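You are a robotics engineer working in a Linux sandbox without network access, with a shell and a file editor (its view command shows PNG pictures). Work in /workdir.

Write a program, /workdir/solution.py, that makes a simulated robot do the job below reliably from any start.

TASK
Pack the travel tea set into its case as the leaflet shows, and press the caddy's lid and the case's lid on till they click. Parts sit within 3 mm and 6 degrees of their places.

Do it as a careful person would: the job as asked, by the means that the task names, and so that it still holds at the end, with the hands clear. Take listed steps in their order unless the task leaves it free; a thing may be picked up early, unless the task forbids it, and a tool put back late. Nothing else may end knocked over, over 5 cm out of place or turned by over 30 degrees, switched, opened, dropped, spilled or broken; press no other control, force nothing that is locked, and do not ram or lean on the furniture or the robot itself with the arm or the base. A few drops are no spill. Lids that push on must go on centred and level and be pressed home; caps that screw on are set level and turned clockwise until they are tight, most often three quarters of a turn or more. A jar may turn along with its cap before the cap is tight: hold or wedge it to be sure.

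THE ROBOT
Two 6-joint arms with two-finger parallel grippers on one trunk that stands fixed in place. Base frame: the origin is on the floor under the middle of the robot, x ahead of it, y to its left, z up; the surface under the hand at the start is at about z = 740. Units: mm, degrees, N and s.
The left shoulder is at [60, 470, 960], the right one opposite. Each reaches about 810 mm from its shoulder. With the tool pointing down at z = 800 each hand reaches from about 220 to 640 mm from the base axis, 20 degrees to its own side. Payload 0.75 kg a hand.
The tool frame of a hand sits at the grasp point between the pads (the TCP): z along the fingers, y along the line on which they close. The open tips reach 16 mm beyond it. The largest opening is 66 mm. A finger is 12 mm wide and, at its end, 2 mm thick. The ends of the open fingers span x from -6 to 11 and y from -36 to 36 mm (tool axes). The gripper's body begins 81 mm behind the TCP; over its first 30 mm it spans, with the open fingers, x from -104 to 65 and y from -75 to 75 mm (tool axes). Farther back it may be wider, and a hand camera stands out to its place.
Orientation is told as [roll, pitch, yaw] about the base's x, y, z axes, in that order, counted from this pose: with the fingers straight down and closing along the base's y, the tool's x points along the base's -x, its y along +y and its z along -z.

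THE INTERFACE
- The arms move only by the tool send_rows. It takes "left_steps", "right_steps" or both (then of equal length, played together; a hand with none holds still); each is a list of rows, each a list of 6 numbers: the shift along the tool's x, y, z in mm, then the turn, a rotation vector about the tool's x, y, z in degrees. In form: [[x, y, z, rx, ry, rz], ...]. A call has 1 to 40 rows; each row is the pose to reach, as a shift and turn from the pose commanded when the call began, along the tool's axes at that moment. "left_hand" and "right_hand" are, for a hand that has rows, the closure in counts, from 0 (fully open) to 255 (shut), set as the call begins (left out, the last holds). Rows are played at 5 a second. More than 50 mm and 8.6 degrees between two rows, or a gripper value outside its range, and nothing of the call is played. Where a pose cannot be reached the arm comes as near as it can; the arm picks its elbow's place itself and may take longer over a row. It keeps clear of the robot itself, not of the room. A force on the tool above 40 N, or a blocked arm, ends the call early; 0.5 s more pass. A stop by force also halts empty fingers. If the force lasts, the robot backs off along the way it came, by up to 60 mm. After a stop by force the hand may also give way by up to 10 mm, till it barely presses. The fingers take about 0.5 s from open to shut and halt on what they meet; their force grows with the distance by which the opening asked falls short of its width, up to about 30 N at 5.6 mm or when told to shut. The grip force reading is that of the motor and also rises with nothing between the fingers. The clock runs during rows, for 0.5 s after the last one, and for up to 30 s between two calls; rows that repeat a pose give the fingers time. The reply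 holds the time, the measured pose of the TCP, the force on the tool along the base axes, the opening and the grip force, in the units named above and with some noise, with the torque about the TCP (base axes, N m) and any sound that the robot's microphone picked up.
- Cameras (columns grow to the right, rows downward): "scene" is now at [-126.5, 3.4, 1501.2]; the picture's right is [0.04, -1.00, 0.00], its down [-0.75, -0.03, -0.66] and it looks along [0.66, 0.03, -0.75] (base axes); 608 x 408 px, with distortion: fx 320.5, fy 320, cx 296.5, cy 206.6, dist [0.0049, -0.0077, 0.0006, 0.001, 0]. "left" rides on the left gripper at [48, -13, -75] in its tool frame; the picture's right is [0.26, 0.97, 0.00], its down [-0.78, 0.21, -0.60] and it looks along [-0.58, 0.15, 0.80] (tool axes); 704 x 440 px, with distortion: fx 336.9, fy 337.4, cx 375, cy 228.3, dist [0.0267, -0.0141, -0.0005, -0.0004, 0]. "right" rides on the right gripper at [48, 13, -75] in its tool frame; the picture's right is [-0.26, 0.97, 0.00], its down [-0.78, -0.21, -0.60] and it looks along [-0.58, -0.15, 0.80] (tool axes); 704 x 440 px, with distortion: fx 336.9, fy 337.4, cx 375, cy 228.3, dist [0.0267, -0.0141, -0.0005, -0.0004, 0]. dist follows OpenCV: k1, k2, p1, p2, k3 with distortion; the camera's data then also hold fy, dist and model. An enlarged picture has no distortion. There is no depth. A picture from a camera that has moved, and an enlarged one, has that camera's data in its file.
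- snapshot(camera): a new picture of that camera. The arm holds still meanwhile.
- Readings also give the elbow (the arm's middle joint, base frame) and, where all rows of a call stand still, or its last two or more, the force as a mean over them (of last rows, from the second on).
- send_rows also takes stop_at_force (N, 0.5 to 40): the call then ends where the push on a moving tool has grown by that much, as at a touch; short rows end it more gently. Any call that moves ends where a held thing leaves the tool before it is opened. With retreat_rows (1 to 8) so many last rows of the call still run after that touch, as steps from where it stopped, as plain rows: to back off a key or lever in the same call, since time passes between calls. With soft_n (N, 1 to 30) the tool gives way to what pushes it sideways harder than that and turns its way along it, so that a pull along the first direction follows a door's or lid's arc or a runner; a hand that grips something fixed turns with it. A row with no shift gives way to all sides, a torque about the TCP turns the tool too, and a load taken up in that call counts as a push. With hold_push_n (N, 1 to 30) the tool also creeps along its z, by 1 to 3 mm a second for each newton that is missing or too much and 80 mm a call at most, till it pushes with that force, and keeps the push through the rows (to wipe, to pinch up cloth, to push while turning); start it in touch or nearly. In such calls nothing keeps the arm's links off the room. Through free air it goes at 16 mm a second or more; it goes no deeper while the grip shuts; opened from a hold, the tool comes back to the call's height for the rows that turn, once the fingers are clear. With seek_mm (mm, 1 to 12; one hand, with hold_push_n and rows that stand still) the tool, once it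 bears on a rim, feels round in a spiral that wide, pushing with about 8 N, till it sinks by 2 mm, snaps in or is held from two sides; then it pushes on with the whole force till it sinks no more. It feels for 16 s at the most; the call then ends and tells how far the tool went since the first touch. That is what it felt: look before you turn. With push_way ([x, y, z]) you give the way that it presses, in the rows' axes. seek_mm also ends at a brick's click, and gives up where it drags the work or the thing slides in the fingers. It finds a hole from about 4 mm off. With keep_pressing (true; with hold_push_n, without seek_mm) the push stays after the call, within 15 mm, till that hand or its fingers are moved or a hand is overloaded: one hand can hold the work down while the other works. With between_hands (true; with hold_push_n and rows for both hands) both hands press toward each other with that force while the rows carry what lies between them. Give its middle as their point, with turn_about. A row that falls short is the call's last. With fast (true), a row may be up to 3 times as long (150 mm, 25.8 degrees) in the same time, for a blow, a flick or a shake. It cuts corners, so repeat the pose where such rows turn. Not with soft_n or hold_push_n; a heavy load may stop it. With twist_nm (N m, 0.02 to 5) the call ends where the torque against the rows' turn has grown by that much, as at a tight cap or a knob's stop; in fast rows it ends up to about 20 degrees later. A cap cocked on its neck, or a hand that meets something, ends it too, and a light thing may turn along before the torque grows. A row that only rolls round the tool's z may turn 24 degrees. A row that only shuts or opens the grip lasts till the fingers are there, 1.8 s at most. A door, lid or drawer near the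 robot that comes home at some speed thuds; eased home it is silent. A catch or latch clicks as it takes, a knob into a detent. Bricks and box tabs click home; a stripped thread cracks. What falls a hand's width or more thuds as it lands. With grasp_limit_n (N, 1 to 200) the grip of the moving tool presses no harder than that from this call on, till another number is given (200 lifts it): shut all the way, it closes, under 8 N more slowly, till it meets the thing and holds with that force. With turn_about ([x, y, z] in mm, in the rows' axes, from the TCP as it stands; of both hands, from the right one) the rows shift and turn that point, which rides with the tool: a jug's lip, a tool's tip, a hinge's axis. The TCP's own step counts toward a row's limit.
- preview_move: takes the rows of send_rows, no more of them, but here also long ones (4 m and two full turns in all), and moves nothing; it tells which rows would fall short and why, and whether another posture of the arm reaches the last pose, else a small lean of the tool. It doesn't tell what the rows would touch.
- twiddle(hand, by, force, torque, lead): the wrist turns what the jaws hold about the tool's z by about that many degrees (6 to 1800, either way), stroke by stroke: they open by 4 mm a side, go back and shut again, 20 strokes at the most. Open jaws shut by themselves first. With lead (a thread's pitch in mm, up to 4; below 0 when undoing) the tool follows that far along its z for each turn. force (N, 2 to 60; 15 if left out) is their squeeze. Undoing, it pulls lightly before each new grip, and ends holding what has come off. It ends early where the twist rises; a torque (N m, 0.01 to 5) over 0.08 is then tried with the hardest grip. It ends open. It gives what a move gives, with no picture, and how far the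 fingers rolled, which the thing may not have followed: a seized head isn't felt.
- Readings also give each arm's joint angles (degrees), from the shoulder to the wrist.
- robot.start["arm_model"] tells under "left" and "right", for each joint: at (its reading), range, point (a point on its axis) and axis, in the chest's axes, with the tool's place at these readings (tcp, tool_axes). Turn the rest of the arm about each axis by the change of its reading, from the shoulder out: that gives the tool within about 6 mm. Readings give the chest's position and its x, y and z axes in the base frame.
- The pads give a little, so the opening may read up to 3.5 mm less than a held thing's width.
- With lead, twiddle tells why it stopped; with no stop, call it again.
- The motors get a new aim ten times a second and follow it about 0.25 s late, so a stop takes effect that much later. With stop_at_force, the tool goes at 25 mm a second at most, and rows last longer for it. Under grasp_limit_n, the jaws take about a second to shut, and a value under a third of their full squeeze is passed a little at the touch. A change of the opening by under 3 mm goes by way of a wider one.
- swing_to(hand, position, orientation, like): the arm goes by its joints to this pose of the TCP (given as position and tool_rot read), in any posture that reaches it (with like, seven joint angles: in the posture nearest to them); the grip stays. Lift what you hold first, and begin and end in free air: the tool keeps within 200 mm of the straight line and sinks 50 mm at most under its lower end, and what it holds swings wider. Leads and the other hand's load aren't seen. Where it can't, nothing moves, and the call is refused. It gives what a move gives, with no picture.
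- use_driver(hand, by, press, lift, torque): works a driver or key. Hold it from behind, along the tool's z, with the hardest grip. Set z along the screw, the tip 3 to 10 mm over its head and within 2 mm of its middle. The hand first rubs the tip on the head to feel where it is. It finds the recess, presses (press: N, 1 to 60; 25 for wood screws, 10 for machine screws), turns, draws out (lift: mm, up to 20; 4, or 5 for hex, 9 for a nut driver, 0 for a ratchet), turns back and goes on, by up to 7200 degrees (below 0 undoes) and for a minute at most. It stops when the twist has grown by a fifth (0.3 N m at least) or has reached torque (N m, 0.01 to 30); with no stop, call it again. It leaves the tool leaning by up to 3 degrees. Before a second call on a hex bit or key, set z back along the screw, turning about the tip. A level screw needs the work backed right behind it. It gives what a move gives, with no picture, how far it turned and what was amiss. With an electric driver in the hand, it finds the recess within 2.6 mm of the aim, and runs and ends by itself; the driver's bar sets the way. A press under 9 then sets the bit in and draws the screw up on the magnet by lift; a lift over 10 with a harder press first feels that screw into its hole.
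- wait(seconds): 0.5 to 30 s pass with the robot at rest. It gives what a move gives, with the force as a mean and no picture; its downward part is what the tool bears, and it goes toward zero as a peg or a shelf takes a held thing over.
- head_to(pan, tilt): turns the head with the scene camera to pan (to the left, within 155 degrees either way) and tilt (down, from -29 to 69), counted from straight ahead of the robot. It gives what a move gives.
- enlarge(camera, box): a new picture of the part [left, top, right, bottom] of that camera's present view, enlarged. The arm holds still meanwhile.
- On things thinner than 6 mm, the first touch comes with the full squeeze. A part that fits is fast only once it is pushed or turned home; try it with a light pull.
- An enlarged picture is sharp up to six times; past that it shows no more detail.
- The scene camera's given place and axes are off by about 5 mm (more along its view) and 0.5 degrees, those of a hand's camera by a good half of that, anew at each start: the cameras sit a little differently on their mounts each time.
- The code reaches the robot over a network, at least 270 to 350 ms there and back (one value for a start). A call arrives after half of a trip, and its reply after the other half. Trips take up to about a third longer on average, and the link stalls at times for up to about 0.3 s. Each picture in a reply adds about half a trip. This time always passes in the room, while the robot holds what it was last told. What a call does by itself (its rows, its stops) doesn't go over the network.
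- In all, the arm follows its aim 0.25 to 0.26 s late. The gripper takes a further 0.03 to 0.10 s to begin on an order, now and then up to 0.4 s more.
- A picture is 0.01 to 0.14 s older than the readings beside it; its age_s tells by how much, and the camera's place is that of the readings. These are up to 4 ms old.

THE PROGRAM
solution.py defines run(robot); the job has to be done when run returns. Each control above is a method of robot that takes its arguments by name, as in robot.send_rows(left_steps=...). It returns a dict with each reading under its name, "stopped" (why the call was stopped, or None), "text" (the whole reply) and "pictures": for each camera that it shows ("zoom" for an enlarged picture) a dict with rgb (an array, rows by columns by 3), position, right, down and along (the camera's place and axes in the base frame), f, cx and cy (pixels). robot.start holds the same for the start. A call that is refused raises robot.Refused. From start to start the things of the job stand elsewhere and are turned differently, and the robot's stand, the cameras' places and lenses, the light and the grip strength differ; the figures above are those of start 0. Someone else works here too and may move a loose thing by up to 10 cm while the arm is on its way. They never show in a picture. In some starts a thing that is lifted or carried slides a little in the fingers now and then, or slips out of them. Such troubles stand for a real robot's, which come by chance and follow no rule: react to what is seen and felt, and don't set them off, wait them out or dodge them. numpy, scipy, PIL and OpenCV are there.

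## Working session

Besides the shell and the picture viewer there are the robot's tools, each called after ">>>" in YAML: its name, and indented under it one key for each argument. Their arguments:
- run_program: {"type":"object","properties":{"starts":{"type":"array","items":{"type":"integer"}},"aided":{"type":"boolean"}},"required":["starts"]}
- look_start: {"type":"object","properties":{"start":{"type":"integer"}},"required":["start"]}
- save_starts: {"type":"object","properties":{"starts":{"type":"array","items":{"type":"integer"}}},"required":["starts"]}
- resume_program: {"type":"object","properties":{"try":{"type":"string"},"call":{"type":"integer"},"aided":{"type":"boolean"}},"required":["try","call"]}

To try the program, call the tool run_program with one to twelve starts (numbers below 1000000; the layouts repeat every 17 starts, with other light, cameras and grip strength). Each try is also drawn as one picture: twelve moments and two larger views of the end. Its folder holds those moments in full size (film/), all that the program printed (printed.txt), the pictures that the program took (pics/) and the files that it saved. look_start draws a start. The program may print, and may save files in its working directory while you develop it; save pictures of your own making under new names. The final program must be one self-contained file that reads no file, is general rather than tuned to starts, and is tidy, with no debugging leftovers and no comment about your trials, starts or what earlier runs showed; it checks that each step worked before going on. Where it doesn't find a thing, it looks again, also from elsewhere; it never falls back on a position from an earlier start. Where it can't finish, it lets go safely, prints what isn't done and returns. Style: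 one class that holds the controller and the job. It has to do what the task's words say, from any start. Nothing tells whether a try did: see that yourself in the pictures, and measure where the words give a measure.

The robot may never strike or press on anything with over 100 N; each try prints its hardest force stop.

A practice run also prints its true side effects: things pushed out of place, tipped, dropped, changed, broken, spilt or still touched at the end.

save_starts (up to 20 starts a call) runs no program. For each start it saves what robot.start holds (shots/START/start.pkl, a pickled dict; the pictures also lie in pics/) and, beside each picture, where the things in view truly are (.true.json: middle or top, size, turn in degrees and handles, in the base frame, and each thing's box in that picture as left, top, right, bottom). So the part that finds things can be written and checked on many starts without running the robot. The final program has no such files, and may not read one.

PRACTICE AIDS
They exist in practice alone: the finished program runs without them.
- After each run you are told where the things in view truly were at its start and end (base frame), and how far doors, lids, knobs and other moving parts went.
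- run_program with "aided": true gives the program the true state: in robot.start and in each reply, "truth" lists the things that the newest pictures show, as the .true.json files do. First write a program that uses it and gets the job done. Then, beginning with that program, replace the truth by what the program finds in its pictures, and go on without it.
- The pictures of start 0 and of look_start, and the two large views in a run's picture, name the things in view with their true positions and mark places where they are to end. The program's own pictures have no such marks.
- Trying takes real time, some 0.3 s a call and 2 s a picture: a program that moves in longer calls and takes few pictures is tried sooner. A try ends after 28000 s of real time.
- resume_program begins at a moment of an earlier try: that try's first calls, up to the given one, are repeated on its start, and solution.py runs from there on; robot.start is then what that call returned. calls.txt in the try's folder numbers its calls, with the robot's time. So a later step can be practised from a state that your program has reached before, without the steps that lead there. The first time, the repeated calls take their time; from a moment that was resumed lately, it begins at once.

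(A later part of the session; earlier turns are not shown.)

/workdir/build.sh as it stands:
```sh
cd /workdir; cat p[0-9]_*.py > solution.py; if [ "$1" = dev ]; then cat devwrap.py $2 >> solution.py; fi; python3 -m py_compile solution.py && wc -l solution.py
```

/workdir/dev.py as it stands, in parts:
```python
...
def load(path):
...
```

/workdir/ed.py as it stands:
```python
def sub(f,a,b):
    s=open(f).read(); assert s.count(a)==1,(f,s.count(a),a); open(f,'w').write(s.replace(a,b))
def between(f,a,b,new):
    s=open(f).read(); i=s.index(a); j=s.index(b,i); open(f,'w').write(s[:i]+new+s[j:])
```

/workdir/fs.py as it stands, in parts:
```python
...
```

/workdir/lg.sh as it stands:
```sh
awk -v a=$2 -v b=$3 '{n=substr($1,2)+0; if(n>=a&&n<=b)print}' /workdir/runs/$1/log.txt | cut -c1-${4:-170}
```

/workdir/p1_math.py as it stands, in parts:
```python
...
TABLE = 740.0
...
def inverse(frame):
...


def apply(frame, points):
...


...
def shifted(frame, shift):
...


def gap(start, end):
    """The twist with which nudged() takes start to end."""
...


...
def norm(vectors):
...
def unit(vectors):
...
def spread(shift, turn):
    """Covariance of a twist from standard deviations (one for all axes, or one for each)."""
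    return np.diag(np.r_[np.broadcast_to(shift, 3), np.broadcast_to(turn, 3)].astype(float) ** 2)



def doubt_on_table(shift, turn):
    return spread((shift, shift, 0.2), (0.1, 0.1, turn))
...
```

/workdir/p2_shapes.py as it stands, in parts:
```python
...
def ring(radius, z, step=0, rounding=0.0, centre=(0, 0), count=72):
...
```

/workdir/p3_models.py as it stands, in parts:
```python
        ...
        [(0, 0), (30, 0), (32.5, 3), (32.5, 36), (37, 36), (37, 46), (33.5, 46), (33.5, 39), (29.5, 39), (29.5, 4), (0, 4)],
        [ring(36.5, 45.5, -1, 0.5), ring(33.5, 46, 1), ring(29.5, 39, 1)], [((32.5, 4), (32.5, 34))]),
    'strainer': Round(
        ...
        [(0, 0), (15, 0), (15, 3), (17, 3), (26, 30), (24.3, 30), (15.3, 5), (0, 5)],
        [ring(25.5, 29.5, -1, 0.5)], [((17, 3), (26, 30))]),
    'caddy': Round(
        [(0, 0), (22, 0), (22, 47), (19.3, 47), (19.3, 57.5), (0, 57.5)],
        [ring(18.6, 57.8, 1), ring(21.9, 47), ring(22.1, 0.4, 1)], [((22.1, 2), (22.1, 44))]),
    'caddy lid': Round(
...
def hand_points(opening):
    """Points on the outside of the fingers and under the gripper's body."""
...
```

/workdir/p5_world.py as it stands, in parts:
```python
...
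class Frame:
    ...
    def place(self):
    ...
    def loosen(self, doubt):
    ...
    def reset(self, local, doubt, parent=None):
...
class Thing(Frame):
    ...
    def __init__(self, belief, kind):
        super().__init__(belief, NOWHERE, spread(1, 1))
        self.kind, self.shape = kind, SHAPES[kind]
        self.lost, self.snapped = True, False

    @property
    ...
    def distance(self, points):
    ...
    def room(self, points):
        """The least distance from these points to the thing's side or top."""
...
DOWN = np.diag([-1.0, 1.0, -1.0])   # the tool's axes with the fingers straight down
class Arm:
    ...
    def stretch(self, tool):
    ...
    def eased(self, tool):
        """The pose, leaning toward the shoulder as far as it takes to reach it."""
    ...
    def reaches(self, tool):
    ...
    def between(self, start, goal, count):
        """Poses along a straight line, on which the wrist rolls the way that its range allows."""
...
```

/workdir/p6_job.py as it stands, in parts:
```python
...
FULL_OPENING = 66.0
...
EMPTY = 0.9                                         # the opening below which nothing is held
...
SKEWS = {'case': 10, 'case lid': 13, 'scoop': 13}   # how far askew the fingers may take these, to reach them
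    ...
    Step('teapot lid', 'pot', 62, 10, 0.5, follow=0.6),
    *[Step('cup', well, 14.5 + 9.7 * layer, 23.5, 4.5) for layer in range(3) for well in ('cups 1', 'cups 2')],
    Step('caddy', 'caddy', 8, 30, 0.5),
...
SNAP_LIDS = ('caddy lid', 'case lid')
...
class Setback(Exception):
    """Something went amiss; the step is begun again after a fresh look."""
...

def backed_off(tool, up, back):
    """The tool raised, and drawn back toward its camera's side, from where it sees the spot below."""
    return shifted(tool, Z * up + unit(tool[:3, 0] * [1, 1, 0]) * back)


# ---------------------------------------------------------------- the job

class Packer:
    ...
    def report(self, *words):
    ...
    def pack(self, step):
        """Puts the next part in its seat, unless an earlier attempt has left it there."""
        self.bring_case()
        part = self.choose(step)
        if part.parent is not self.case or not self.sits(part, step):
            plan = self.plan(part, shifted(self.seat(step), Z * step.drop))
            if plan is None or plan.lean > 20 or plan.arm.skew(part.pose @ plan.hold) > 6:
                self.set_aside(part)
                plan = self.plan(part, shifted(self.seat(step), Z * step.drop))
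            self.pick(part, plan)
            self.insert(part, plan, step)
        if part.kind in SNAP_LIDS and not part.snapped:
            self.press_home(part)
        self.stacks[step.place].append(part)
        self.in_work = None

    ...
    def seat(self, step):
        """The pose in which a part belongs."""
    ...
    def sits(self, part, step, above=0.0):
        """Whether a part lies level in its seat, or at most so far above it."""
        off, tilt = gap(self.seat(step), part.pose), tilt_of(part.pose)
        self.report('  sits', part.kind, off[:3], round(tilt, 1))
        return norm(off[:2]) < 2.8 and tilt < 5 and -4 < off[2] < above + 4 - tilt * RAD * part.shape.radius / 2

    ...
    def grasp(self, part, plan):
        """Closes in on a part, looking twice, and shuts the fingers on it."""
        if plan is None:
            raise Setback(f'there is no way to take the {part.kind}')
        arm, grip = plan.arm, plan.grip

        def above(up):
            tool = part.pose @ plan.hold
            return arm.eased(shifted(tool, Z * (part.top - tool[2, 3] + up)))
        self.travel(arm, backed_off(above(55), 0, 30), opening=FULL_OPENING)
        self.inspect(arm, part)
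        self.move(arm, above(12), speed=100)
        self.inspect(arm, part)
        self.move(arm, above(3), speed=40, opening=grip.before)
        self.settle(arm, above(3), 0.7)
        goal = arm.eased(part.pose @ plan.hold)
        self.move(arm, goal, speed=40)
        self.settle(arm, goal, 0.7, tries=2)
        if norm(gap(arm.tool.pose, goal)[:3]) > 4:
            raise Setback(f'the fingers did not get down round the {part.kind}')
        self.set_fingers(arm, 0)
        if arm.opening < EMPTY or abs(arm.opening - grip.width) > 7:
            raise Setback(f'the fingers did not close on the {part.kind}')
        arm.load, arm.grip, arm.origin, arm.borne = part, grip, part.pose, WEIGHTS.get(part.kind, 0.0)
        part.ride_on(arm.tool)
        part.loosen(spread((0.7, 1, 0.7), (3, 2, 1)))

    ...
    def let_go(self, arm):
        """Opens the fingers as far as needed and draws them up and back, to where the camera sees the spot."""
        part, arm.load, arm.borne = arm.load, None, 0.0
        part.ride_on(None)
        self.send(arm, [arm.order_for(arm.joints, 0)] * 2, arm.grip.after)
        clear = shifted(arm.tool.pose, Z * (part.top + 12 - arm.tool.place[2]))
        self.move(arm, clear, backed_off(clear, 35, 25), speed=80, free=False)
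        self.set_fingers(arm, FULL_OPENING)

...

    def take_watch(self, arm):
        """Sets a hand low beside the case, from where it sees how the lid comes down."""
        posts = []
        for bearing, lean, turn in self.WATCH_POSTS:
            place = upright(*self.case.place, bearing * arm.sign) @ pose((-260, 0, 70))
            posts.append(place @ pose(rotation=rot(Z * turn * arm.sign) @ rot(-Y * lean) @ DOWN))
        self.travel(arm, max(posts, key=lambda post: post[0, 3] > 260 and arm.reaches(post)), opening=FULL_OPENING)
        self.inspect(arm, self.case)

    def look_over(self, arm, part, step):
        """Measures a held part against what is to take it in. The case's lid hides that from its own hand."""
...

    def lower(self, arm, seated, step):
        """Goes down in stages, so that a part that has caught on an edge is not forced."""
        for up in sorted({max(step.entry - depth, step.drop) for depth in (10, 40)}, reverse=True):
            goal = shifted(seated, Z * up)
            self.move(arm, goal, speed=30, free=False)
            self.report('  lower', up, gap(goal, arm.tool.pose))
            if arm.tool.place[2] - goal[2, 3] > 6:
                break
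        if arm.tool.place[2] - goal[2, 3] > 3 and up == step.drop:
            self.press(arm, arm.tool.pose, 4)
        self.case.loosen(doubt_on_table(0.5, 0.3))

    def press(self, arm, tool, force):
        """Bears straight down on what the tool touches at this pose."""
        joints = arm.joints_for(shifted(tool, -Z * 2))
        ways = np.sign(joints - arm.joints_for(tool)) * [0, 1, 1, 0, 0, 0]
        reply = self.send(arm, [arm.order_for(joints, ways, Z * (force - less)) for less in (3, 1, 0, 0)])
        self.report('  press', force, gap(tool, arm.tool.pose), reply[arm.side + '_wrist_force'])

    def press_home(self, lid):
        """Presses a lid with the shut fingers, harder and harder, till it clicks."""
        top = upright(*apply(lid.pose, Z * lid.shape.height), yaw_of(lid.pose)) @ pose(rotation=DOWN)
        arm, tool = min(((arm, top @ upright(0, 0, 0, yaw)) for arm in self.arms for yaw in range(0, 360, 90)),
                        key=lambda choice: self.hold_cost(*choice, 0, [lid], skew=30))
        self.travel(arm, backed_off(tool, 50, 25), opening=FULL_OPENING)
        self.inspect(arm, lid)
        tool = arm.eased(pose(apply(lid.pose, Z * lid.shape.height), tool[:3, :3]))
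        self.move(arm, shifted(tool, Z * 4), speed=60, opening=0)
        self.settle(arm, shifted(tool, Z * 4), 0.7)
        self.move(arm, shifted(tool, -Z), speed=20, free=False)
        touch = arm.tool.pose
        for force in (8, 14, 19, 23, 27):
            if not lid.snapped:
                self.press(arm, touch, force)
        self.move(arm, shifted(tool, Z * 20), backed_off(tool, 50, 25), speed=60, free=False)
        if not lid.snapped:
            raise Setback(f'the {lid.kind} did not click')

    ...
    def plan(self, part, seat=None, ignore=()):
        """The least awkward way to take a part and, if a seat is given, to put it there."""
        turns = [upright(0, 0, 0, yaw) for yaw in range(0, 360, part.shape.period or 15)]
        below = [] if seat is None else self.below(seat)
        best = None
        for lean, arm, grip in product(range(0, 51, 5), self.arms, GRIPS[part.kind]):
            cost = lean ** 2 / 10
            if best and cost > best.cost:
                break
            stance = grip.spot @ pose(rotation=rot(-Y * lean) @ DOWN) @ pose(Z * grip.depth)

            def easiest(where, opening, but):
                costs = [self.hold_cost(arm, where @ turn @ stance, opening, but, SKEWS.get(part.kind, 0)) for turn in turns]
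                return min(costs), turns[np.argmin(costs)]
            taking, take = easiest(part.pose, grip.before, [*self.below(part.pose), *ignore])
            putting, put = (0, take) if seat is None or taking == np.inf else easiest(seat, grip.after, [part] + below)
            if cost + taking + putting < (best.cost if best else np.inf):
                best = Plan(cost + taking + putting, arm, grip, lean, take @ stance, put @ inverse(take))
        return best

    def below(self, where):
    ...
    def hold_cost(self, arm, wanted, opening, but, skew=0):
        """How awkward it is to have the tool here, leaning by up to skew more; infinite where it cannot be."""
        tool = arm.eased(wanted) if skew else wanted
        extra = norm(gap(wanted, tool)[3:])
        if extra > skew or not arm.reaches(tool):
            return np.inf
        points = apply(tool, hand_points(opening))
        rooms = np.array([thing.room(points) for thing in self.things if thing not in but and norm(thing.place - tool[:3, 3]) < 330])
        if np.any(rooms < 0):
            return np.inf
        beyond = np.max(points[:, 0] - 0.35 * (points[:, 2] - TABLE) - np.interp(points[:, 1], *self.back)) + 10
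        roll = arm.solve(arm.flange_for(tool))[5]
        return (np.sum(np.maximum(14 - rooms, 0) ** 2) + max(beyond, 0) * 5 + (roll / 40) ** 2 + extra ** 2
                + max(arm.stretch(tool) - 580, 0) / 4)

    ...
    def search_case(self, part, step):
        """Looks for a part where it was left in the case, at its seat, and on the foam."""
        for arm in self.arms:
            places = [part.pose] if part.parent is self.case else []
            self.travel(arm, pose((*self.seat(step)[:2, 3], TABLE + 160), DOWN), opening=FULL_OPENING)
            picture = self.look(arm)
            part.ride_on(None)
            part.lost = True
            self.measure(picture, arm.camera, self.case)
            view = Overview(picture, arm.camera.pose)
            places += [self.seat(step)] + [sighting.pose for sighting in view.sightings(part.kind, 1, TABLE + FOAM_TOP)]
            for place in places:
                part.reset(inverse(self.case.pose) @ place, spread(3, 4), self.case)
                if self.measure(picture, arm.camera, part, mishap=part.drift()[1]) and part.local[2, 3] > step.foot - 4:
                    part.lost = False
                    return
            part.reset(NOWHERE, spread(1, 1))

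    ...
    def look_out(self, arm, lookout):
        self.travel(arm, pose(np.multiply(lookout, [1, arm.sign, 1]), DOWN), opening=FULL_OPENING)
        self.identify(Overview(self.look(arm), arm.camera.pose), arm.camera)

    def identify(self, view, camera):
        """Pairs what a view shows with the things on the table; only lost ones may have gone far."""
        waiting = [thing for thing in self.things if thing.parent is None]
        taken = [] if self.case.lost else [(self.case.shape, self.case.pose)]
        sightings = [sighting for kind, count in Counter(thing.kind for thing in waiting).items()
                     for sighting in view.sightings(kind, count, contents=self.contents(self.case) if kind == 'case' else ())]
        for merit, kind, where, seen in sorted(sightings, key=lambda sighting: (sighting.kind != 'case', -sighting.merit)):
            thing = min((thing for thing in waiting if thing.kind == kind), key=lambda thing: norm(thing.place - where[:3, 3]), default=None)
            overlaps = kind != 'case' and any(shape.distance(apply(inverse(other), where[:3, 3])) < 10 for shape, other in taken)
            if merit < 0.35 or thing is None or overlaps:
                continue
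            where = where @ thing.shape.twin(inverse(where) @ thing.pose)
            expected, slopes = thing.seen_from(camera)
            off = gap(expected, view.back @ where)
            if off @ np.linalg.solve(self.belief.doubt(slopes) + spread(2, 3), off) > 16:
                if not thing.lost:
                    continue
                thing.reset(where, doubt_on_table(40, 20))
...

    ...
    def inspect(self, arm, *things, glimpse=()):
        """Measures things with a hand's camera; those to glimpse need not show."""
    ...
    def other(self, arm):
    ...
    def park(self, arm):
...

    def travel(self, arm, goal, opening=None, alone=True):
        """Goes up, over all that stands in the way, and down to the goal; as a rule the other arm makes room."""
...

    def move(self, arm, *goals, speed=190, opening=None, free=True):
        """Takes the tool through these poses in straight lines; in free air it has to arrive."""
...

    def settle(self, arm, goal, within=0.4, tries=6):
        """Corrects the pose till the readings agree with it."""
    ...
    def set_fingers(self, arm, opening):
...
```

```bash
cd /workdir; mkdir -p bak5; cp p*.py bak5/; python3 - <<'E'
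from ed import *
f='p3_models.py'
sub(f,"[ring(25.5, 29.5, -1, 0.5)]","[ring(25.3, 29.4, -1, 0.5)]")
sub(f,"[ring(18.6, 57.8, 1), ring(21.9, 47), ring(22.1, 0.4, 1)], [((22.1, 2), (22.1, 44))]","[ring(18.35, 57.7, 1), ring(21.7, 47.3), ring(21.9, 0.4, 1)], [((21.9, 2), (21.9, 44))]")
sub(f,"[ring(36.5, 45.5, -1, 0.5), ring(33.5, 46, 1), ring(29.5, 39, 1)]","[ring(36.4, 45.3, -1, 0.5), ring(33.4, 45.8, 1), ring(29.4, 38.8, 1)]")
f='p1_math.py'
sub(f,"""astype(float) ** 2)



def doubt""","""astype(float) ** 2)


def doubt""")
sub('p4_vision.py',"""default=None)



def stitched""","""default=None)


def stitched""")
f='p6_job.py'
between(f,"def backed_off","# ---------------------------------------------------------------- the job",'''def at_least(tool, height):
    """The pose, raised to this height if it lies lower."""
    return shifted(tool, Z * max(height - tool[2, 3], 0))


''')
sub(f,"14.5 + 9.7 * layer, 23.5, 4.5)","14.5 + 9.7 * layer, 12, 4.5)")
sub(f,"""        self.travel(arm, backed_off(above(55), 0, 30), opening=FULL_OPENING)
        self.inspect(arm, part)
        self.move(arm, above(12), speed=100)
""","""        self.hover(arm, above(55))
        self.inspect(arm, part)
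        self.come_down(arm, at_least(above(12), self.clearance(arm, above(12), margin=4, ground=TABLE)), speed=100)
""")
sub(f,"""        self.settle(arm, goal, 0.7, tries=2)
        if norm(gap(arm.tool.pose, goal)[:3]) > 4:
            raise Setback(f'the fingers did not get down round the {part.kind}')
        self.set_fingers(arm, 0)
        if arm.opening < EMPTY or abs(arm.opening - grip.width) > 7:
""","""        self.settle(arm, goal, 0.7, tries=2)
        self.settle(arm, goal, 1.3, tries=2)
        if norm(gap(arm.tool.pose, goal)[:3]) > 5:
            raise Setback(f'the fingers did not get down round the {part.kind}')
        self.set_fingers(arm, 0)
        if arm.opening < EMPTY or abs(arm.opening - grip.width) > 7:
            self.set_fingers(arm, grip.before)
""")
between(f,"        clear = shifted(arm.tool.pose, Z * (part.top + 12","    def take_watch",'''        self.hover(arm, at_least(arm.tool.pose, part.top + 47), speed=100, alone=False)

    def set_down(self, arm, spot):
        part = arm.load
        self.travel(arm, at_least(spot @ inverse(part.local), self.clearance(arm, spot @ inverse(part.local))))
        with suppress(Setback):
            self.inspect(arm, part)
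        if self.lower(arm, spot @ inverse(part.local), (46, 28, 10), speed=60) > 7:
            raise Setback(f'something stands where the {part.kind} was to go')
        self.move(arm, shifted(spot @ inverse(part.local), -Z * 0.5), speed=25, free=False)
        self.let_go(arm)
        part.reset(spot, doubt_on_table(3, 4))
        self.inspect(arm, part)

    def insert(self, part, plan, step):
        """Lowers the held part into its seat, lets go, and sees that it sits."""
        arm = plan.arm

        def goal(up, nudge=(0, 0)):
            return shifted(self.seat(step) @ plan.turn @ inverse(part.local), [*nudge, up])
        if part.kind == 'case lid':
            self.take_watch(self.other(arm))
            self.travel(arm, goal(70), alone=False)
            self.inspect(arm, part)
        else:
            self.hover(arm, goal(step.entry + 35))
            self.inspect(arm, self.case, part, glimpse=self.stacks[step.place][-1:])
        for nudge in self.NUDGES:
            if self.hold_cost(arm, goal(step.drop), plan.grip.width, self.below(self.seat(step)), SKEWS.get(part.kind, 0) / 3 + 2) == np.inf:
                raise Setback(f'the {part.kind} hangs askew in the fingers')
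            self.come_down(arm, goal(step.entry + 6), speed=70)
            self.look_over(arm, part, step)
            self.move(arm, goal(step.entry + 2, nudge), speed=40)
            self.settle(arm, goal(step.entry + 2, nudge))
            drop = step.drop + np.clip((plan.hold - inverse(part.local))[2, 3], 0, 5) * (step.drop > 1)
            stages = sorted({max(step.entry - depth, drop) for depth in (10, 40)}, reverse=True)
            if 3 < self.lower(arm, goal(0, nudge), stages, speed=30) and arm.tool.place[2] < goal(drop + 9)[2, 3]:
                self.press(arm, arm.tool.pose, 4)
            self.case.loosen(doubt_on_table(0.5, 0.3))
            self.look_over(arm, part, step)
            if part.snapped or self.sits(part, step, drop):
                break
        else:
            raise Setback(f'the {part.kind} does not go in')
        self.let_go(arm)
        part.reset(inverse(self.case.pose) @ self.seat(step) @ plan.turn, spread(1.5, 2.5), self.case)
        self.inspect(arm, part, glimpse=[self.case])
        if not part.snapped and not self.sits(part, step):
            part.misses += 1
            raise Setback(f'the {part.kind} does not sit right')

''')
between(f,"    def lower(","    def press(",'''    def lower(self, arm, tool, heights, speed):
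        """Goes down in stages, so that a part that catches is not forced, and tells how far it stayed behind."""
        for height in heights:
            goal = shifted(tool, Z * height)
            self.move(arm, goal, speed=speed, free=False)
            self.report('  lower', round(height, 1), gap(goal, arm.tool.pose))
            lag = arm.tool.place[2] - goal[2, 3]
            if lag > 7:
                break
        return lag

''')
sub(f,"""        self.travel(arm, backed_off(tool, 50, 25), opening=FULL_OPENING)
        self.inspect(arm, lid)
""","""        self.hover(arm, shifted(tool, Z * 50))
        self.inspect(arm, lid)
""")
sub(f,"""            if not lid.snapped:
                self.press(arm, touch, force)
        self.move(arm, shifted(tool, Z * 20), backed_off(tool, 50, 25), speed=60, free=False)
""","""            if force < 20 or not lid.snapped:
                self.press(arm, touch, force)
        self.move(arm, shifted(tool, Z * 30), speed=60, free=False)
""")
sub(f,"if part.kind in SNAP_LIDS and not part.snapped:","if part.kind in SNAP_LIDS:")
sub(f,"max(arm.stretch(tool) - 580, 0) / 4)","max(arm.stretch(tool) - 565, 0) / 2)")
sub(f,"TABLE + 160), DOWN), opening=FULL_OPENING)","TABLE + 160), DOWN))")
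sub(f,"[1, arm.sign, 1]), DOWN), opening=FULL_OPENING)","[1, arm.sign, 1]), DOWN))")
sub(f,"arm.reaches(post)), opening=FULL_OPENING)","arm.reaches(post)))")
between(f,"    def travel(","    def move(",'''    def clearance(self, arm, tool, margin=15, ground=TABLE + 58):
        """The height at which the hand and its load, posed like this, pass over all things, also any newly put there."""
        points = hand_points(arm.opening if arm.load else FULL_OPENING)
        if arm.load:
            points = np.vstack([points, apply(arm.load.local, arm.load.shape.outline)])
        spots = apply(arm.eased(tool), points)
        tops = [np.where(thing.distance(spots) < margin, thing.top, ground) for thing in self.things if thing is not arm.load]
        return tool[2, 3] + margin + np.max(np.array(tops) - spots[:, 2])

    def travel(self, arm, goal, speed=190, alone=True):
        """Goes up, over all that stands in the way, and down to the goal; as a rule the other arm makes room."""
        if alone and goal[2, 3] < self.PARKING[2] - 1 and not self.other(arm).load:
            self.park(self.other(arm))
        start = arm.tool.pose
        steps = [start] + arm.between(start, goal, int(norm(gap(start, goal)[:2]) / 20) + 1)
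        height = max(self.clearance(arm, step) for step in steps)
        corners = [at_least(end, height) for end in (start, goal) if height > end[2, 3] + 1]
        if not arm.load and arm.opening < FULL_OPENING - 2 and height > start[2, 3] + 1:
            self.move(arm, corners.pop(0), speed=speed, free=False)
        self.move(arm, *corners, goal, speed=speed, opening=None if arm.load else FULL_OPENING)

    def hover(self, arm, tool, **how):
        """Travels to this pose, but drawn back toward the camera's side, from where the spot below is seen."""
        spot = shifted(tool, unit(tool[:3, 0] * [1, 1, 0]) * 27)
        self.travel(arm, at_least(spot, self.clearance(arm, spot)), **how)

    def come_down(self, arm, goal, speed):
        """Goes level till it is above the goal, and then straight down."""
        self.move(arm, at_least(goal, arm.tool.place[2]), goal, speed=speed)

''')
sub(f,"return norm(off[:2]) < 2.8 and tilt < 5","leeway = 2.3 + 0.3 * part.misses if part.kind == 'cup' else 3\n        return norm(off[:2]) < leeway and tilt < 5")
sub('p5_world.py',"self.lost, self.snapped = True, False","self.lost, self.snapped = True, False\n        self.misses = 0   # how often it came to rest too far from its place")
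E
cat dry.py dryall.sh
```

```text
# kinematic dry run of the planner on saved surveys (perfect perception)
import sys
from lib import *
Arm.order_for=lambda s,j,w,f=0: s.chain(j)[0]
class Fake:
    class Refused(Exception): pass
    def __init__(s):
        s.start=pickle.load(open('/workdir/shots/0/start.pkl','rb')); B=Belief(); s.a={h:Arm(B,h,s.start) for h in('left','right')}; s.T={h:s.a[h].reading(s.start) for h in s.a}; s.w={h:66 for h in s.a}; s.t=0; s.shut=0; s.heard=None
    def reply(s):
        r=dict(time=s.t,stopped=None,text='',heard=s.heard)
        for h in s.a:
            r[h+'_position']=s.T[h][:3,3]; r[h+'_tool_rot']=Rotation.from_matrix(s.T[h][:3,:3]@DOWN).as_euler('xyz',degrees=True); r[h+'_joint angles']=np.insert(s.a[h].solve(s.T[h]),2,0); r[h+'_gripper_width']=s.w[h]; r[h+'_wrist_force']=r[h+'_ft_torque']=[0,0,0]
        return r
    def head_to(s,**k): return s.reply()
    def swing_to(s,hand,position,orientation): s.T[hand]=pose(position,DOWN); s.t+=1.5; return s.reply()
    def send_rows(s,**k):
        for h in s.a:
            if h+'_steps' in k:
                R=np.array(k[h+'_steps']); assert len(R)<=40; P=[pose()]+[pose(r[:3],rot(r[3:])) for r in R]
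                for a,b in zip(P,P[1:]): assert norm(gap(a,b)[:3])<50 and norm(gap(a,b)[3:])<8.6
                s.T[h]=s.T[h]@P[-1]; s.t+=len(R)*.2+.9
                if h+'_hand' in k: s.w[h]=66*(1-k[h+'_hand']/255) if k[h+'_hand']<255 else s.shut
        return s.reply()
class Dry(Packer):
    def __init__(s,n):
        super().__init__(Fake()); s.d=survey_log(n); s.out=[]
    def report(s,*a):
        if not a[0].startswith((' ','packed')): s.out.append(' '.join(map(str,a)))
    def match(s,*a,**k): return True
    def look(s,a): return None
    def measure(s,*a,**k): return True
    def inspect(s,*a,**k): s.robot.t+=.6
    def look_out(s,*a): pass
    def press(s,*a): s.robot.heard='snap'; super().press(*a); s.robot.heard=None
    def survey(s):
        if s.bare is not None: return
        P=stitched(s.d['tiles']); s.head.local=P.camera
        for t in s.d['truth']:
            if t['name'] in NAMES:
                o=[o for o in s.things if o.lost and o.kind==NAMES[t['name']]][0]; o.reset(tpose(t),spread(1,1)); o.lost=False
        s.chart(Overview(P,P.camera))
    def set_down(s,arm,spot): s.out[-1]+=f'>{spot[0,3]:.0f},{spot[1,3]:.0f}'; super().set_down(arm,spot)
    def grasp(s,part,plan):
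        if plan:
            s.robot.shut=plan.grip.width; w=part.pose@plan.hold; sk=norm(gap(w,plan.arm.eased(w))[3:])
            s.out.append(f"{''.join(x[:3] for x in part.kind.split())}:{plan.arm.side[0]}{plan.lean}"+(f"~{sk:.0f}" if sk>.5 else '')+(f"({plan.cost-plan.lean**2/10:.0f})" if plan.cost-plan.lean**2/10>30 else ''))
        super().grasp(part,plan)
if __name__=='__main__':
  for n in map(int,sys.argv[1:]):
    t0=time.time(); D=Dry(n); D.run(); print(n,f'{D.robot.t:.0f}s cpu {time.time()-t0:.0f}',' '.join(D.out),flush=True)
export OMP_NUM_THREADS=1; python3 dry.py 17 18 19 20 21 22 23 24 25 > /tmp/a.txt 2>&1 & python3 dry.py 26 27 28 29 30 31 32 33 > /tmp/b.txt 2>&1; wait; cat /tmp/a.txt /tmp/b.txt
```

```bash
cd /workdir; python3 - <<'E'
from ed import *
f='p6_job.py'
sub(f,"self.below(self.seat(step)), SKEWS.get(part.kind, 0) / 3 + 2) == np.inf","self.below(self.seat(step)), skew=2) == np.inf")
sub(f,"""            def easiest(where, opening, but):
                costs = [self.hold_cost(arm, where @ turn @ stance, opening, but, SKEWS.get(part.kind, 0)) for turn in turns]""","""            def easiest(where, *how):
                costs = [self.hold_cost(arm, where @ turn @ stance, *how) for turn in turns]""")
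sub(f,"[*self.below(part.pose), *ignore])","[*self.below(part.pose), *ignore], SKEWS.get(part.kind, 0))")
E
time bash dryall.sh
```

```text
17 579s cpu 9 tealid:r0>475,-410 cup:l0>500,185 per:l0>390,185 cas:r5 pit:r5 tea:r10 str:r10 tealid:r15 cup:l5 setback: the cup hangs askew in the fingers>500,185 cup:l5 setback: the cup hangs askew in the fingers>500,185 cup:l5 setback: the cup hangs askew in the fingers>500,185 cup:l5 setback: the cup hangs askew in the fingers>500,185 cup:l5 setback: the cup hangs askew in the fingers>500,185 cup:l5 setback: the cup hangs askew in the fingers>500,185 cup:l5 setback: the cup hangs askew in the fingers>500,185 cup:l5 setback: the cup hangs askew in the fingers giving up (the cup hangs askew in the fingers); not done: cup, cup, cup, cup, cup, cup, caddy, caddy lid, scoop, persimmon, case lid>500,185
18 660s cpu 9 pit:r0>460,-335 sco:l5>615,585 tealid:l0>560,415 cas:l5 pit:r0 tea:r0 str:r0 tealid:l10 cup:l0 cup:l0 cup:l0 cup:l0 cup:l0 cup:l0 cad:l0 cadlid:l0 sco:l15 per:l0(150) caslid:r10
19 721s cpu 14 sco:r0>510,-430 tealid:l0>475,210 cas:l10 pit:r5 tea:r10 str:r10 tealid:l0 caslid:r5>470,-295 cup:r40>490,-130 cup:r5 cup:l15 cup:l5 cup:l15 cup:l5 cup:l15 cad:l5 cadlid:l10 sco:r0(53) per:l20(108) caslid:r5
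20 541s cpu 9 tealid:r0>380,-200 cadlid:l0>585,485 cas:r5 pit:r5 tea:r10 str:r10 tealid:r15 cup:l5 setback: the cup hangs askew in the fingers>362,194 cup:l5 setback: the cup hangs askew in the fingers>362,194 cup:l5 setback: the cup hangs askew in the fingers>362,194 cup:l5 setback: the cup hangs askew in the fingers>362,194 cup:l5 setback: the cup hangs askew in the fingers>362,194 cup:l5 setback: the cup hangs askew in the fingers>362,194 cup:l5 setback: the cup hangs askew in the fingers>362,194 cup:l5 setback: the cup hangs askew in the fingers giving up (the cup hangs askew in the fingers); not done: cup, cup, cup, cup, cup, cup, caddy, caddy lid, scoop, persimmon, case lid>362,194
21 579s cpu 8 tealid:l0>460,585 sco:l0>600,585 pit:r0>355,-180 cas:l10 pit:r5 tea:r10 str:r10 tealid:l0 cup:l5 setback: the cup hangs askew in the fingers>417,280 cup:l5 setback: the cup hangs askew in the fingers>417,280 cup:l5 setback: the cup hangs askew in the fingers>417,280 cup:l5 setback: the cup hangs askew in the fingers>417,280 cup:l5 setback: the cup hangs askew in the fingers>417,280 cup:l5 setback: the cup hangs askew in the fingers>417,280 cup:l5 setback: the cup hangs askew in the fingers>417,280 cup:l5 setback: the cup hangs askew in the fingers giving up (the cup hangs askew in the fingers); not done: cup, cup, cup, cup, cup, cup, caddy, caddy lid, scoop, persimmon, case lid>417,280
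22 637s cpu 6 cad:l0>445,250 sco:l0>475,500 tealid:r0>415,-235 cup:l0>450,335 cup:l5>480,420 cas:r0 pit:r5 tea:r10 str:r10 tealid:r15 cup:l5 setback: the cup hangs askew in the fingers>421,168 cup:l5 setback: the cup hangs askew in the fingers>421,168 cup:l5 setback: the cup hangs askew in the fingers>421,168 cup:l5 setback: the cup hangs askew in the fingers>421,168 cup:l5 setback: the cup hangs askew in the fingers>421,168 cup:l5 setback: the cup hangs askew in the fingers>421,168 cup:l5 setback: the cup hangs askew in the fingers>421,168 cup:l5 setback: the cup hangs askew in the fingers giving up (the cup hangs askew in the fingers); not done: cup, cup, cup, cup, cup, cup, caddy, caddy lid, scoop, persimmon, case lid>421,168
23 574s cpu 6 sco:l0>490,515 tealid:r0>475,-170 cad:l0>400,205 cas:l10 pit:r5 tea:r10 str:r10 tealid:r15 cup:l5 setback: the cup hangs askew in the fingers>315,222 cup:l5 setback: the cup hangs askew in the fingers>315,222 cup:l5 setback: the cup hangs askew in the fingers>315,222 cup:l5 setback: the cup hangs askew in the fingers>315,222 cup:l5 setback: the cup hangs askew in the fingers>315,222 cup:l5 setback: the cup hangs askew in the fingers>315,222 cup:l5 setback: the cup hangs askew in the fingers>315,222 cup:l5 setback: the cup hangs askew in the fingers giving up (the cup hangs askew in the fingers); not done: cup, cup, cup, cup, cup, cup, caddy, caddy lid, scoop, persimmon, case lid>315,222
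24 640s cpu 8 cad:r0>370,-195 cup:l0>465,235 sco:l0>470,545 tealid:r0>495,-475 cup:l0>380,205 cas:r15~1 pit:r5 tea:r10 str:r10 tealid:r15 cup:l5 setback: the cup hangs askew in the fingers>380,205 cup:l5 setback: the cup hangs askew in the fingers>380,205 cup:l5 setback: the cup hangs askew in the fingers>380,205 cup:l5 setback: the cup hangs askew in the fingers>380,205 cup:l5 setback: the cup hangs askew in the fingers>380,205 cup:l5 setback: the cup hangs askew in the fingers>380,205 cup:l5 setback: the cup hangs askew in the fingers>380,205 cup:l5 setback: the cup hangs askew in the fingers giving up (the cup hangs askew in the fingers); not done: cup, cup, cup, cup, cup, cup, caddy, caddy lid, scoop, persimmon, case lid>380,205
25 620s cpu 6 tealid:l0>570,325 cup:l0>475,430 cas:l0 pit:r0 tea:r0 str:r0 tealid:l10 cup:l0 cup:l0 cup:l0 cup:l0 cup:l0 cup:l0 cad:l0 cadlid:l0 sco:l15 per:l0(150) caslid:r5
26 617s cpu 8 cadlid:l0>355,185 pit:r0>460,-265 tealid:r0>555,-250 cup:l0>505,160 cas:r0 pit:r5 tea:r10 str:r10 tealid:r15 cup:l5 setback: the cup hangs askew in the fingers>505,160 cup:l5 setback: the cup hangs askew in the fingers>505,160 cup:l5 setback: the cup hangs askew in the fingers>505,160 cup:l5 setback: the cup hangs askew in the fingers>505,160 cup:l5 setback: the cup hangs askew in the fingers>505,160 cup:l5 setback: the cup hangs askew in the fingers>505,160 cup:l5 setback: the cup hangs askew in the fingers>505,160 cup:l5 setback: the cup hangs askew in the fingers giving up (the cup hangs askew in the fingers); not done: cup, cup, cup, cup, cup, cup, caddy, caddy lid, scoop, persimmon, case lid>505,160
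27 1025s cpu 18 cup:l0>555,260 cad:r0>495,-180 tealid:r0>575,-485 cup:l0>530,425 cas:l10~2 pit:r0 tea:r0 str:r0 tealid:r0 cup:l0 cup:l0 cup:l0 cup:l0 cup:l0 cup:l0 cad:r0>495,-180 cad:r25 setback: the caddy hangs askew in the fingers>495,-180 cad:r0>495,-180 cad:r25 setback: the caddy hangs askew in the fingers>495,-180 cad:r0>495,-180 cad:r25 setback: the caddy hangs askew in the fingers>495,-180 cad:r0>495,-180 cad:r25 setback: the caddy hangs askew in the fingers>495,-180 cad:r0>495,-180 cad:r25 setback: the caddy hangs askew in the fingers>495,-180 cad:r0>495,-180 cad:r25 setback: the caddy hangs askew in the fingers>495,-180 cad:r0>495,-180 cad:r25 setback: the caddy hangs askew in the fingers>495,-180 cad:r0>495,-180 cad:r25 setback: the caddy hangs askew in the fingers giving up (the caddy hangs askew in the fingers); not done: caddy, caddy lid, scoop, persimmon, case lid>495,-180
28 616s cpu 10 cup:l0>450,320 pit:r0>465,-180 cad:l0>510,250 sco:l0>475,515 cas:l10 pit:r5 tea:r10 str:r10 tealid:r15 cup:l5 setback: the cup hangs askew in the fingers>432,231 cup:l5 setback: the cup hangs askew in the fingers>432,231 cup:l5 setback: the cup hangs askew in the fingers>432,231 cup:l5 setback: the cup hangs askew in the fingers>432,231 cup:l5 setback: the cup hangs askew in the fingers>432,231 cup:l5 setback: the cup hangs askew in the fingers>432,231 cup:l5 setback: the cup hangs askew in the fingers>432,231 cup:l5 setback: the cup hangs askew in the fingers giving up (the cup hangs askew in the fingers); not done: cup, cup, cup, cup, cup, cup, caddy, caddy lid, scoop, persimmon, case lid>432,231
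29 691s cpu 10 cadlid:l0>585,325 sco:l0>550,510 tealid:r0>435,-180 cup:l0>465,570 cas:l5 pit:r0 tea:r0 str:r0 tealid:r0 cup:l0 cup:l0 cup:l0 cup:l0 cup:l0 cup:l0 cad:l0 cadlid:l0 sco:l15 per:l0(150) caslid:r10
30 683s cpu 7 tea:l0>480,375 tealid:l0>455,595 sco:r0>385,-190 cas:l5 pit:r0 tea:l5 str:r0 tealid:l10 cup:l0 cup:l0 cup:l0 cup:l0 cup:l0 cup:l0 cad:l0 cadlid:l0 sco:r0 per:l0(150) caslid:r5
31 583s cpu 6 tealid:l0>460,255 pit:r0>485,-340 cup:l0>560,255 cas:l10~3 pit:r5 tea:r10 str:r10 tealid:l0 cup:l5 setback: the cup hangs askew in the fingers>560,255 cup:l5 setback: the cup hangs askew in the fingers>560,255 cup:l5 setback: the cup hangs askew in the fingers>560,255 cup:l5 setback: the cup hangs askew in the fingers>560,255 cup:l5 setback: the cup hangs askew in the fingers>560,255 cup:l5 setback: the cup hangs askew in the fingers>560,255 cup:l5 setback: the cup hangs askew in the fingers>560,255 cup:l5 setback: the cup hangs askew in the fingers giving up (the cup hangs askew in the fingers); not done: cup, cup, cup, cup, cup, cup, caddy, caddy lid, scoop, persimmon, case lid>560,255
32 580s cpu 5 per:l0>380,205 tealid:r0>380,-220 cup:l0>520,420 cas:r5~1 pit:r15 tea:r15 str:r20 tealid:r20 cup:l0 setback: the cup hangs askew in the fingers>500,159 cup:l0 setback: the cup hangs askew in the fingers>500,159 cup:l0 setback: the cup hangs askew in the fingers>500,159 cup:l0 setback: the cup hangs askew in the fingers>500,159 cup:l0 setback: the cup hangs askew in the fingers>500,159 cup:l0 setback: the cup hangs askew in the fingers>500,159 cup:l0 setback: the cup hangs askew in the fingers>500,159 cup:l0 setback: the cup hangs askew in the fingers giving up (the cup hangs askew in the fingers); not done: cup, cup, cup, cup, cup, cup, caddy, caddy lid, scoop, persimmon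, case lid>500,159
33 581s cpu 8 tealid:r0>450,-200 sco:l0>475,480 cup:r0>520,-255 cas:r15 pit:r5 tea:r10 str:r10 tealid:r15 cup:l5 setback: the cup hangs askew in the fingers>367,166 cup:l5 setback: the cup hangs askew in the fingers>367,166 cup:l5 setback: the cup hangs askew in the fingers>367,166 cup:l5 setback: the cup hangs askew in the fingers>367,166 cup:l5 setback: the cup hangs askew in the fingers>367,166 cup:l5 setback: the cup hangs askew in the fingers>367,166 cup:l5 setback: the cup hangs askew in the fingers>367,166 cup:l5 setback: the cup hangs askew in the fingers giving up (the cup hangs askew in the fingers); not done: cup, cup, cup, cup, cup, cup, caddy, caddy lid, scoop, persimmon, case lid>367,166
real	1m15.852s
user	2m26.428s
sys	0m0.796s
```

```bash
cd /workdir; python3 - <<'E'
from ed import *
f='p6_job.py'
sub(f,"plan.grip.width, self.below(self.seat(step)), skew=2) == np.inf","plan.grip.width, [part] + self.below(self.seat(step)), skew=2) == np.inf")
sub(f,"if plan is None or plan.lean > 20 or plan.arm.skew","if plan is None or plan.lean > 20 and self.plan(part).lean > 10 or plan.arm.skew")
E
bash dryall.sh | cut -c1-330
```

```text
17 702s cpu 7 tealid:r0>475,-410 cup:l0>500,185 per:l0>390,185 cas:r5 pit:r5 tea:r10 str:r10 tealid:r15 cup:l5 cup:l15 cup:l25>540,215 cup:l5 cup:l15 cup:l5 cup:l15 cad:l5 cadlid:l5 sco:r10 per:l20(106) caslid:r5
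18 660s cpu 6 pit:r0>460,-335 sco:l5>615,585 tealid:l0>560,415 cas:l5 pit:r0 tea:r0 str:r0 tealid:l10 cup:l0 cup:l0 cup:l0 cup:l0 cup:l0 cup:l0 cad:l0 cadlid:l0 sco:l15 per:l0(150) caslid:r10
19 721s cpu 8 sco:r0>510,-430 tealid:l0>475,210 cas:l10 pit:r5 tea:r10 str:r10 tealid:l0 caslid:r5>470,-295 cup:r40>490,-130 cup:r5 cup:l15 cup:l5 cup:l15 cup:l5 cup:l15 cad:l5 cadlid:l10 sco:r0(53) per:l20(108) caslid:r5
20 647s cpu 7 tealid:r0>380,-200 cadlid:l0>585,485 cas:r5 pit:r5 tea:r10 str:r10 tealid:r15 cup:l5 cup:l15 cup:l5 cup:l15 cup:l5 cup:l15 cad:l10 cadlid:l10 sco:l0 per:l20(106) caslid:r10~4(500)
21 722s cpu 11 tealid:l0>460,585 sco:l0>600,585 pit:r0>355,-180 cas:l10 pit:r5 tea:r10 str:r10 tealid:l0 cup:l5 cup:l45(55)>425,200 cup:l15 cup:l5 cup:l15 cup:l5 cup:l15 cad:l5 cadlid:l10 sco:l0(37) per:l0(149) caslid:r5
22 744s cpu 9 cad:l0>445,250 sco:l0>475,500 tealid:r0>415,-235 cup:l0>450,335 cup:l5>480,420 cas:r0 pit:r5 tea:r10 str:r10 tealid:r15 cup:l5 cup:l15 cup:l5 cup:l15 cup:l5 cup:l15 cad:l5 cadlid:l10 sco:l0 per:l0(149) caslid:r5
23 678s cpu 10 sco:l0>490,515 tealid:r0>475,-170 cad:l0>400,205 cas:l10 pit:r5 tea:r10 str:r10 tealid:r15 cup:l5 cup:l15 cup:l5 cup:l15 cup:l5 cup:l15 cad:l5 cadlid:l5 sco:l0 per:l20(109) caslid:r5
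24 756s cpu 13 cad:r0>370,-195 cup:l0>465,235 sco:l0>470,545 tealid:r0>495,-475 cup:l0>380,205 cas:r15~1 pit:r5 tea:r10 str:r10 tealid:r15 cup:l5 cup:l15 cup:l5 cup:l15 cup:l5 cup:l15 cad:r0 cadlid:l10 sco:l0 per:l0(149) caslid:r5
25 620s cpu 13 tealid:l0>570,325 cup:l0>475,430 cas:l0 pit:r0 tea:r0 str:r0 tealid:l10 cup:l0 cup:l0 cup:l0 cup:l0 cup:l0 cup:l0 cad:l0 cadlid:l0 sco:l15 per:l0(150) caslid:r5
26 755s cpu 8 cadlid:l0>355,185 pit:r0>460,-265 tealid:r0>555,-250 cup:l0>505,160 cas:r0 pit:r5 tea:r10 str:r10 tealid:r15 cup:l5 cup:l15 cup:r45>515,-170 cup:r5 cup:l15 cup:l5 cup:l15 cad:l5 cadlid:l10 sco:l0 per:l0(149) caslid:r5
27 729s cpu 7 cup:l0>555,260 cad:r0>495,-180 tealid:r0>575,-485 cup:l0>530,425 cas:l10~2 pit:r0 tea:r0 str:r0 tealid:r0 cup:l0 cup:l0 cup:l0 cup:l0 cup:l0 cup:l0 cad:r25 cadlid:l0 sco:l5~6(59)>555,245 sco:l15 per:l0(150) caslid:r5
28 715s cpu 7 cup:l0>450,320 pit:r0>465,-180 cad:l0>510,250 sco:l0>475,515 cas:l10 pit:r5 tea:r10 str:r10 tealid:r15 cup:l5 cup:l15 cup:l5 cup:l15 cup:l5 cup:l15 cad:l5 cadlid:l10 sco:l0 per:l0(149) caslid:r10~2
29 691s cpu 8 cadlid:l0>585,325 sco:l0>550,510 tealid:r0>435,-180 cup:l0>465,570 cas:l5 pit:r0 tea:r0 str:r0 tealid:r0 cup:l0 cup:l0 cup:l0 cup:l0 cup:l0 cup:l0 cad:l0 cadlid:l0 sco:l15 per:l0(150) caslid:r10
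30 683s cpu 8 tea:l0>480,375 tealid:l0>455,595 sco:r0>385,-190 cas:l5 pit:r0 tea:l5 str:r0 tealid:l10 cup:l0 cup:l0 cup:l0 cup:l0 cup:l0 cup:l0 cad:l0 cadlid:l0 sco:r0 per:l0(150) caslid:r5
31 684s cpu 10 tealid:l0>460,255 pit:r0>485,-340 cup:l0>560,255 cas:l10~3 pit:r5 tea:r10 str:r10 tealid:l0 cup:l5 cup:l15 cup:l5 cup:l15 cup:l5 cup:l15 cad:l10 cadlid:l5 sco:l0 per:l0(149) caslid:r5
32 681s cpu 12 per:l0>380,205 tealid:r0>380,-220 cup:l0>520,420 cas:r5~1 pit:r15 tea:r15 str:r20 tealid:r20 cup:l0 cup:l10 cup:l0 cup:l10 cup:l0 cup:l10 cad:l5 cadlid:l5 sco:l0 per:l20(107) caslid:r5
33 698s cpu 16 tealid:r0>450,-200 sco:l0>475,480 cup:r0>520,-255 cas:r15 pit:r5 tea:r10 str:r10 tealid:r15 cup:l5 cup:l15 cup:r5 cup:l15 cup:l5 cup:l15 cad:l5 cadlid:l10 sco:l0 per:l20(106) caslid:r5
```

```bash
cd /workdir; bash build.sh dev
```

```text
1636 solution.py
```

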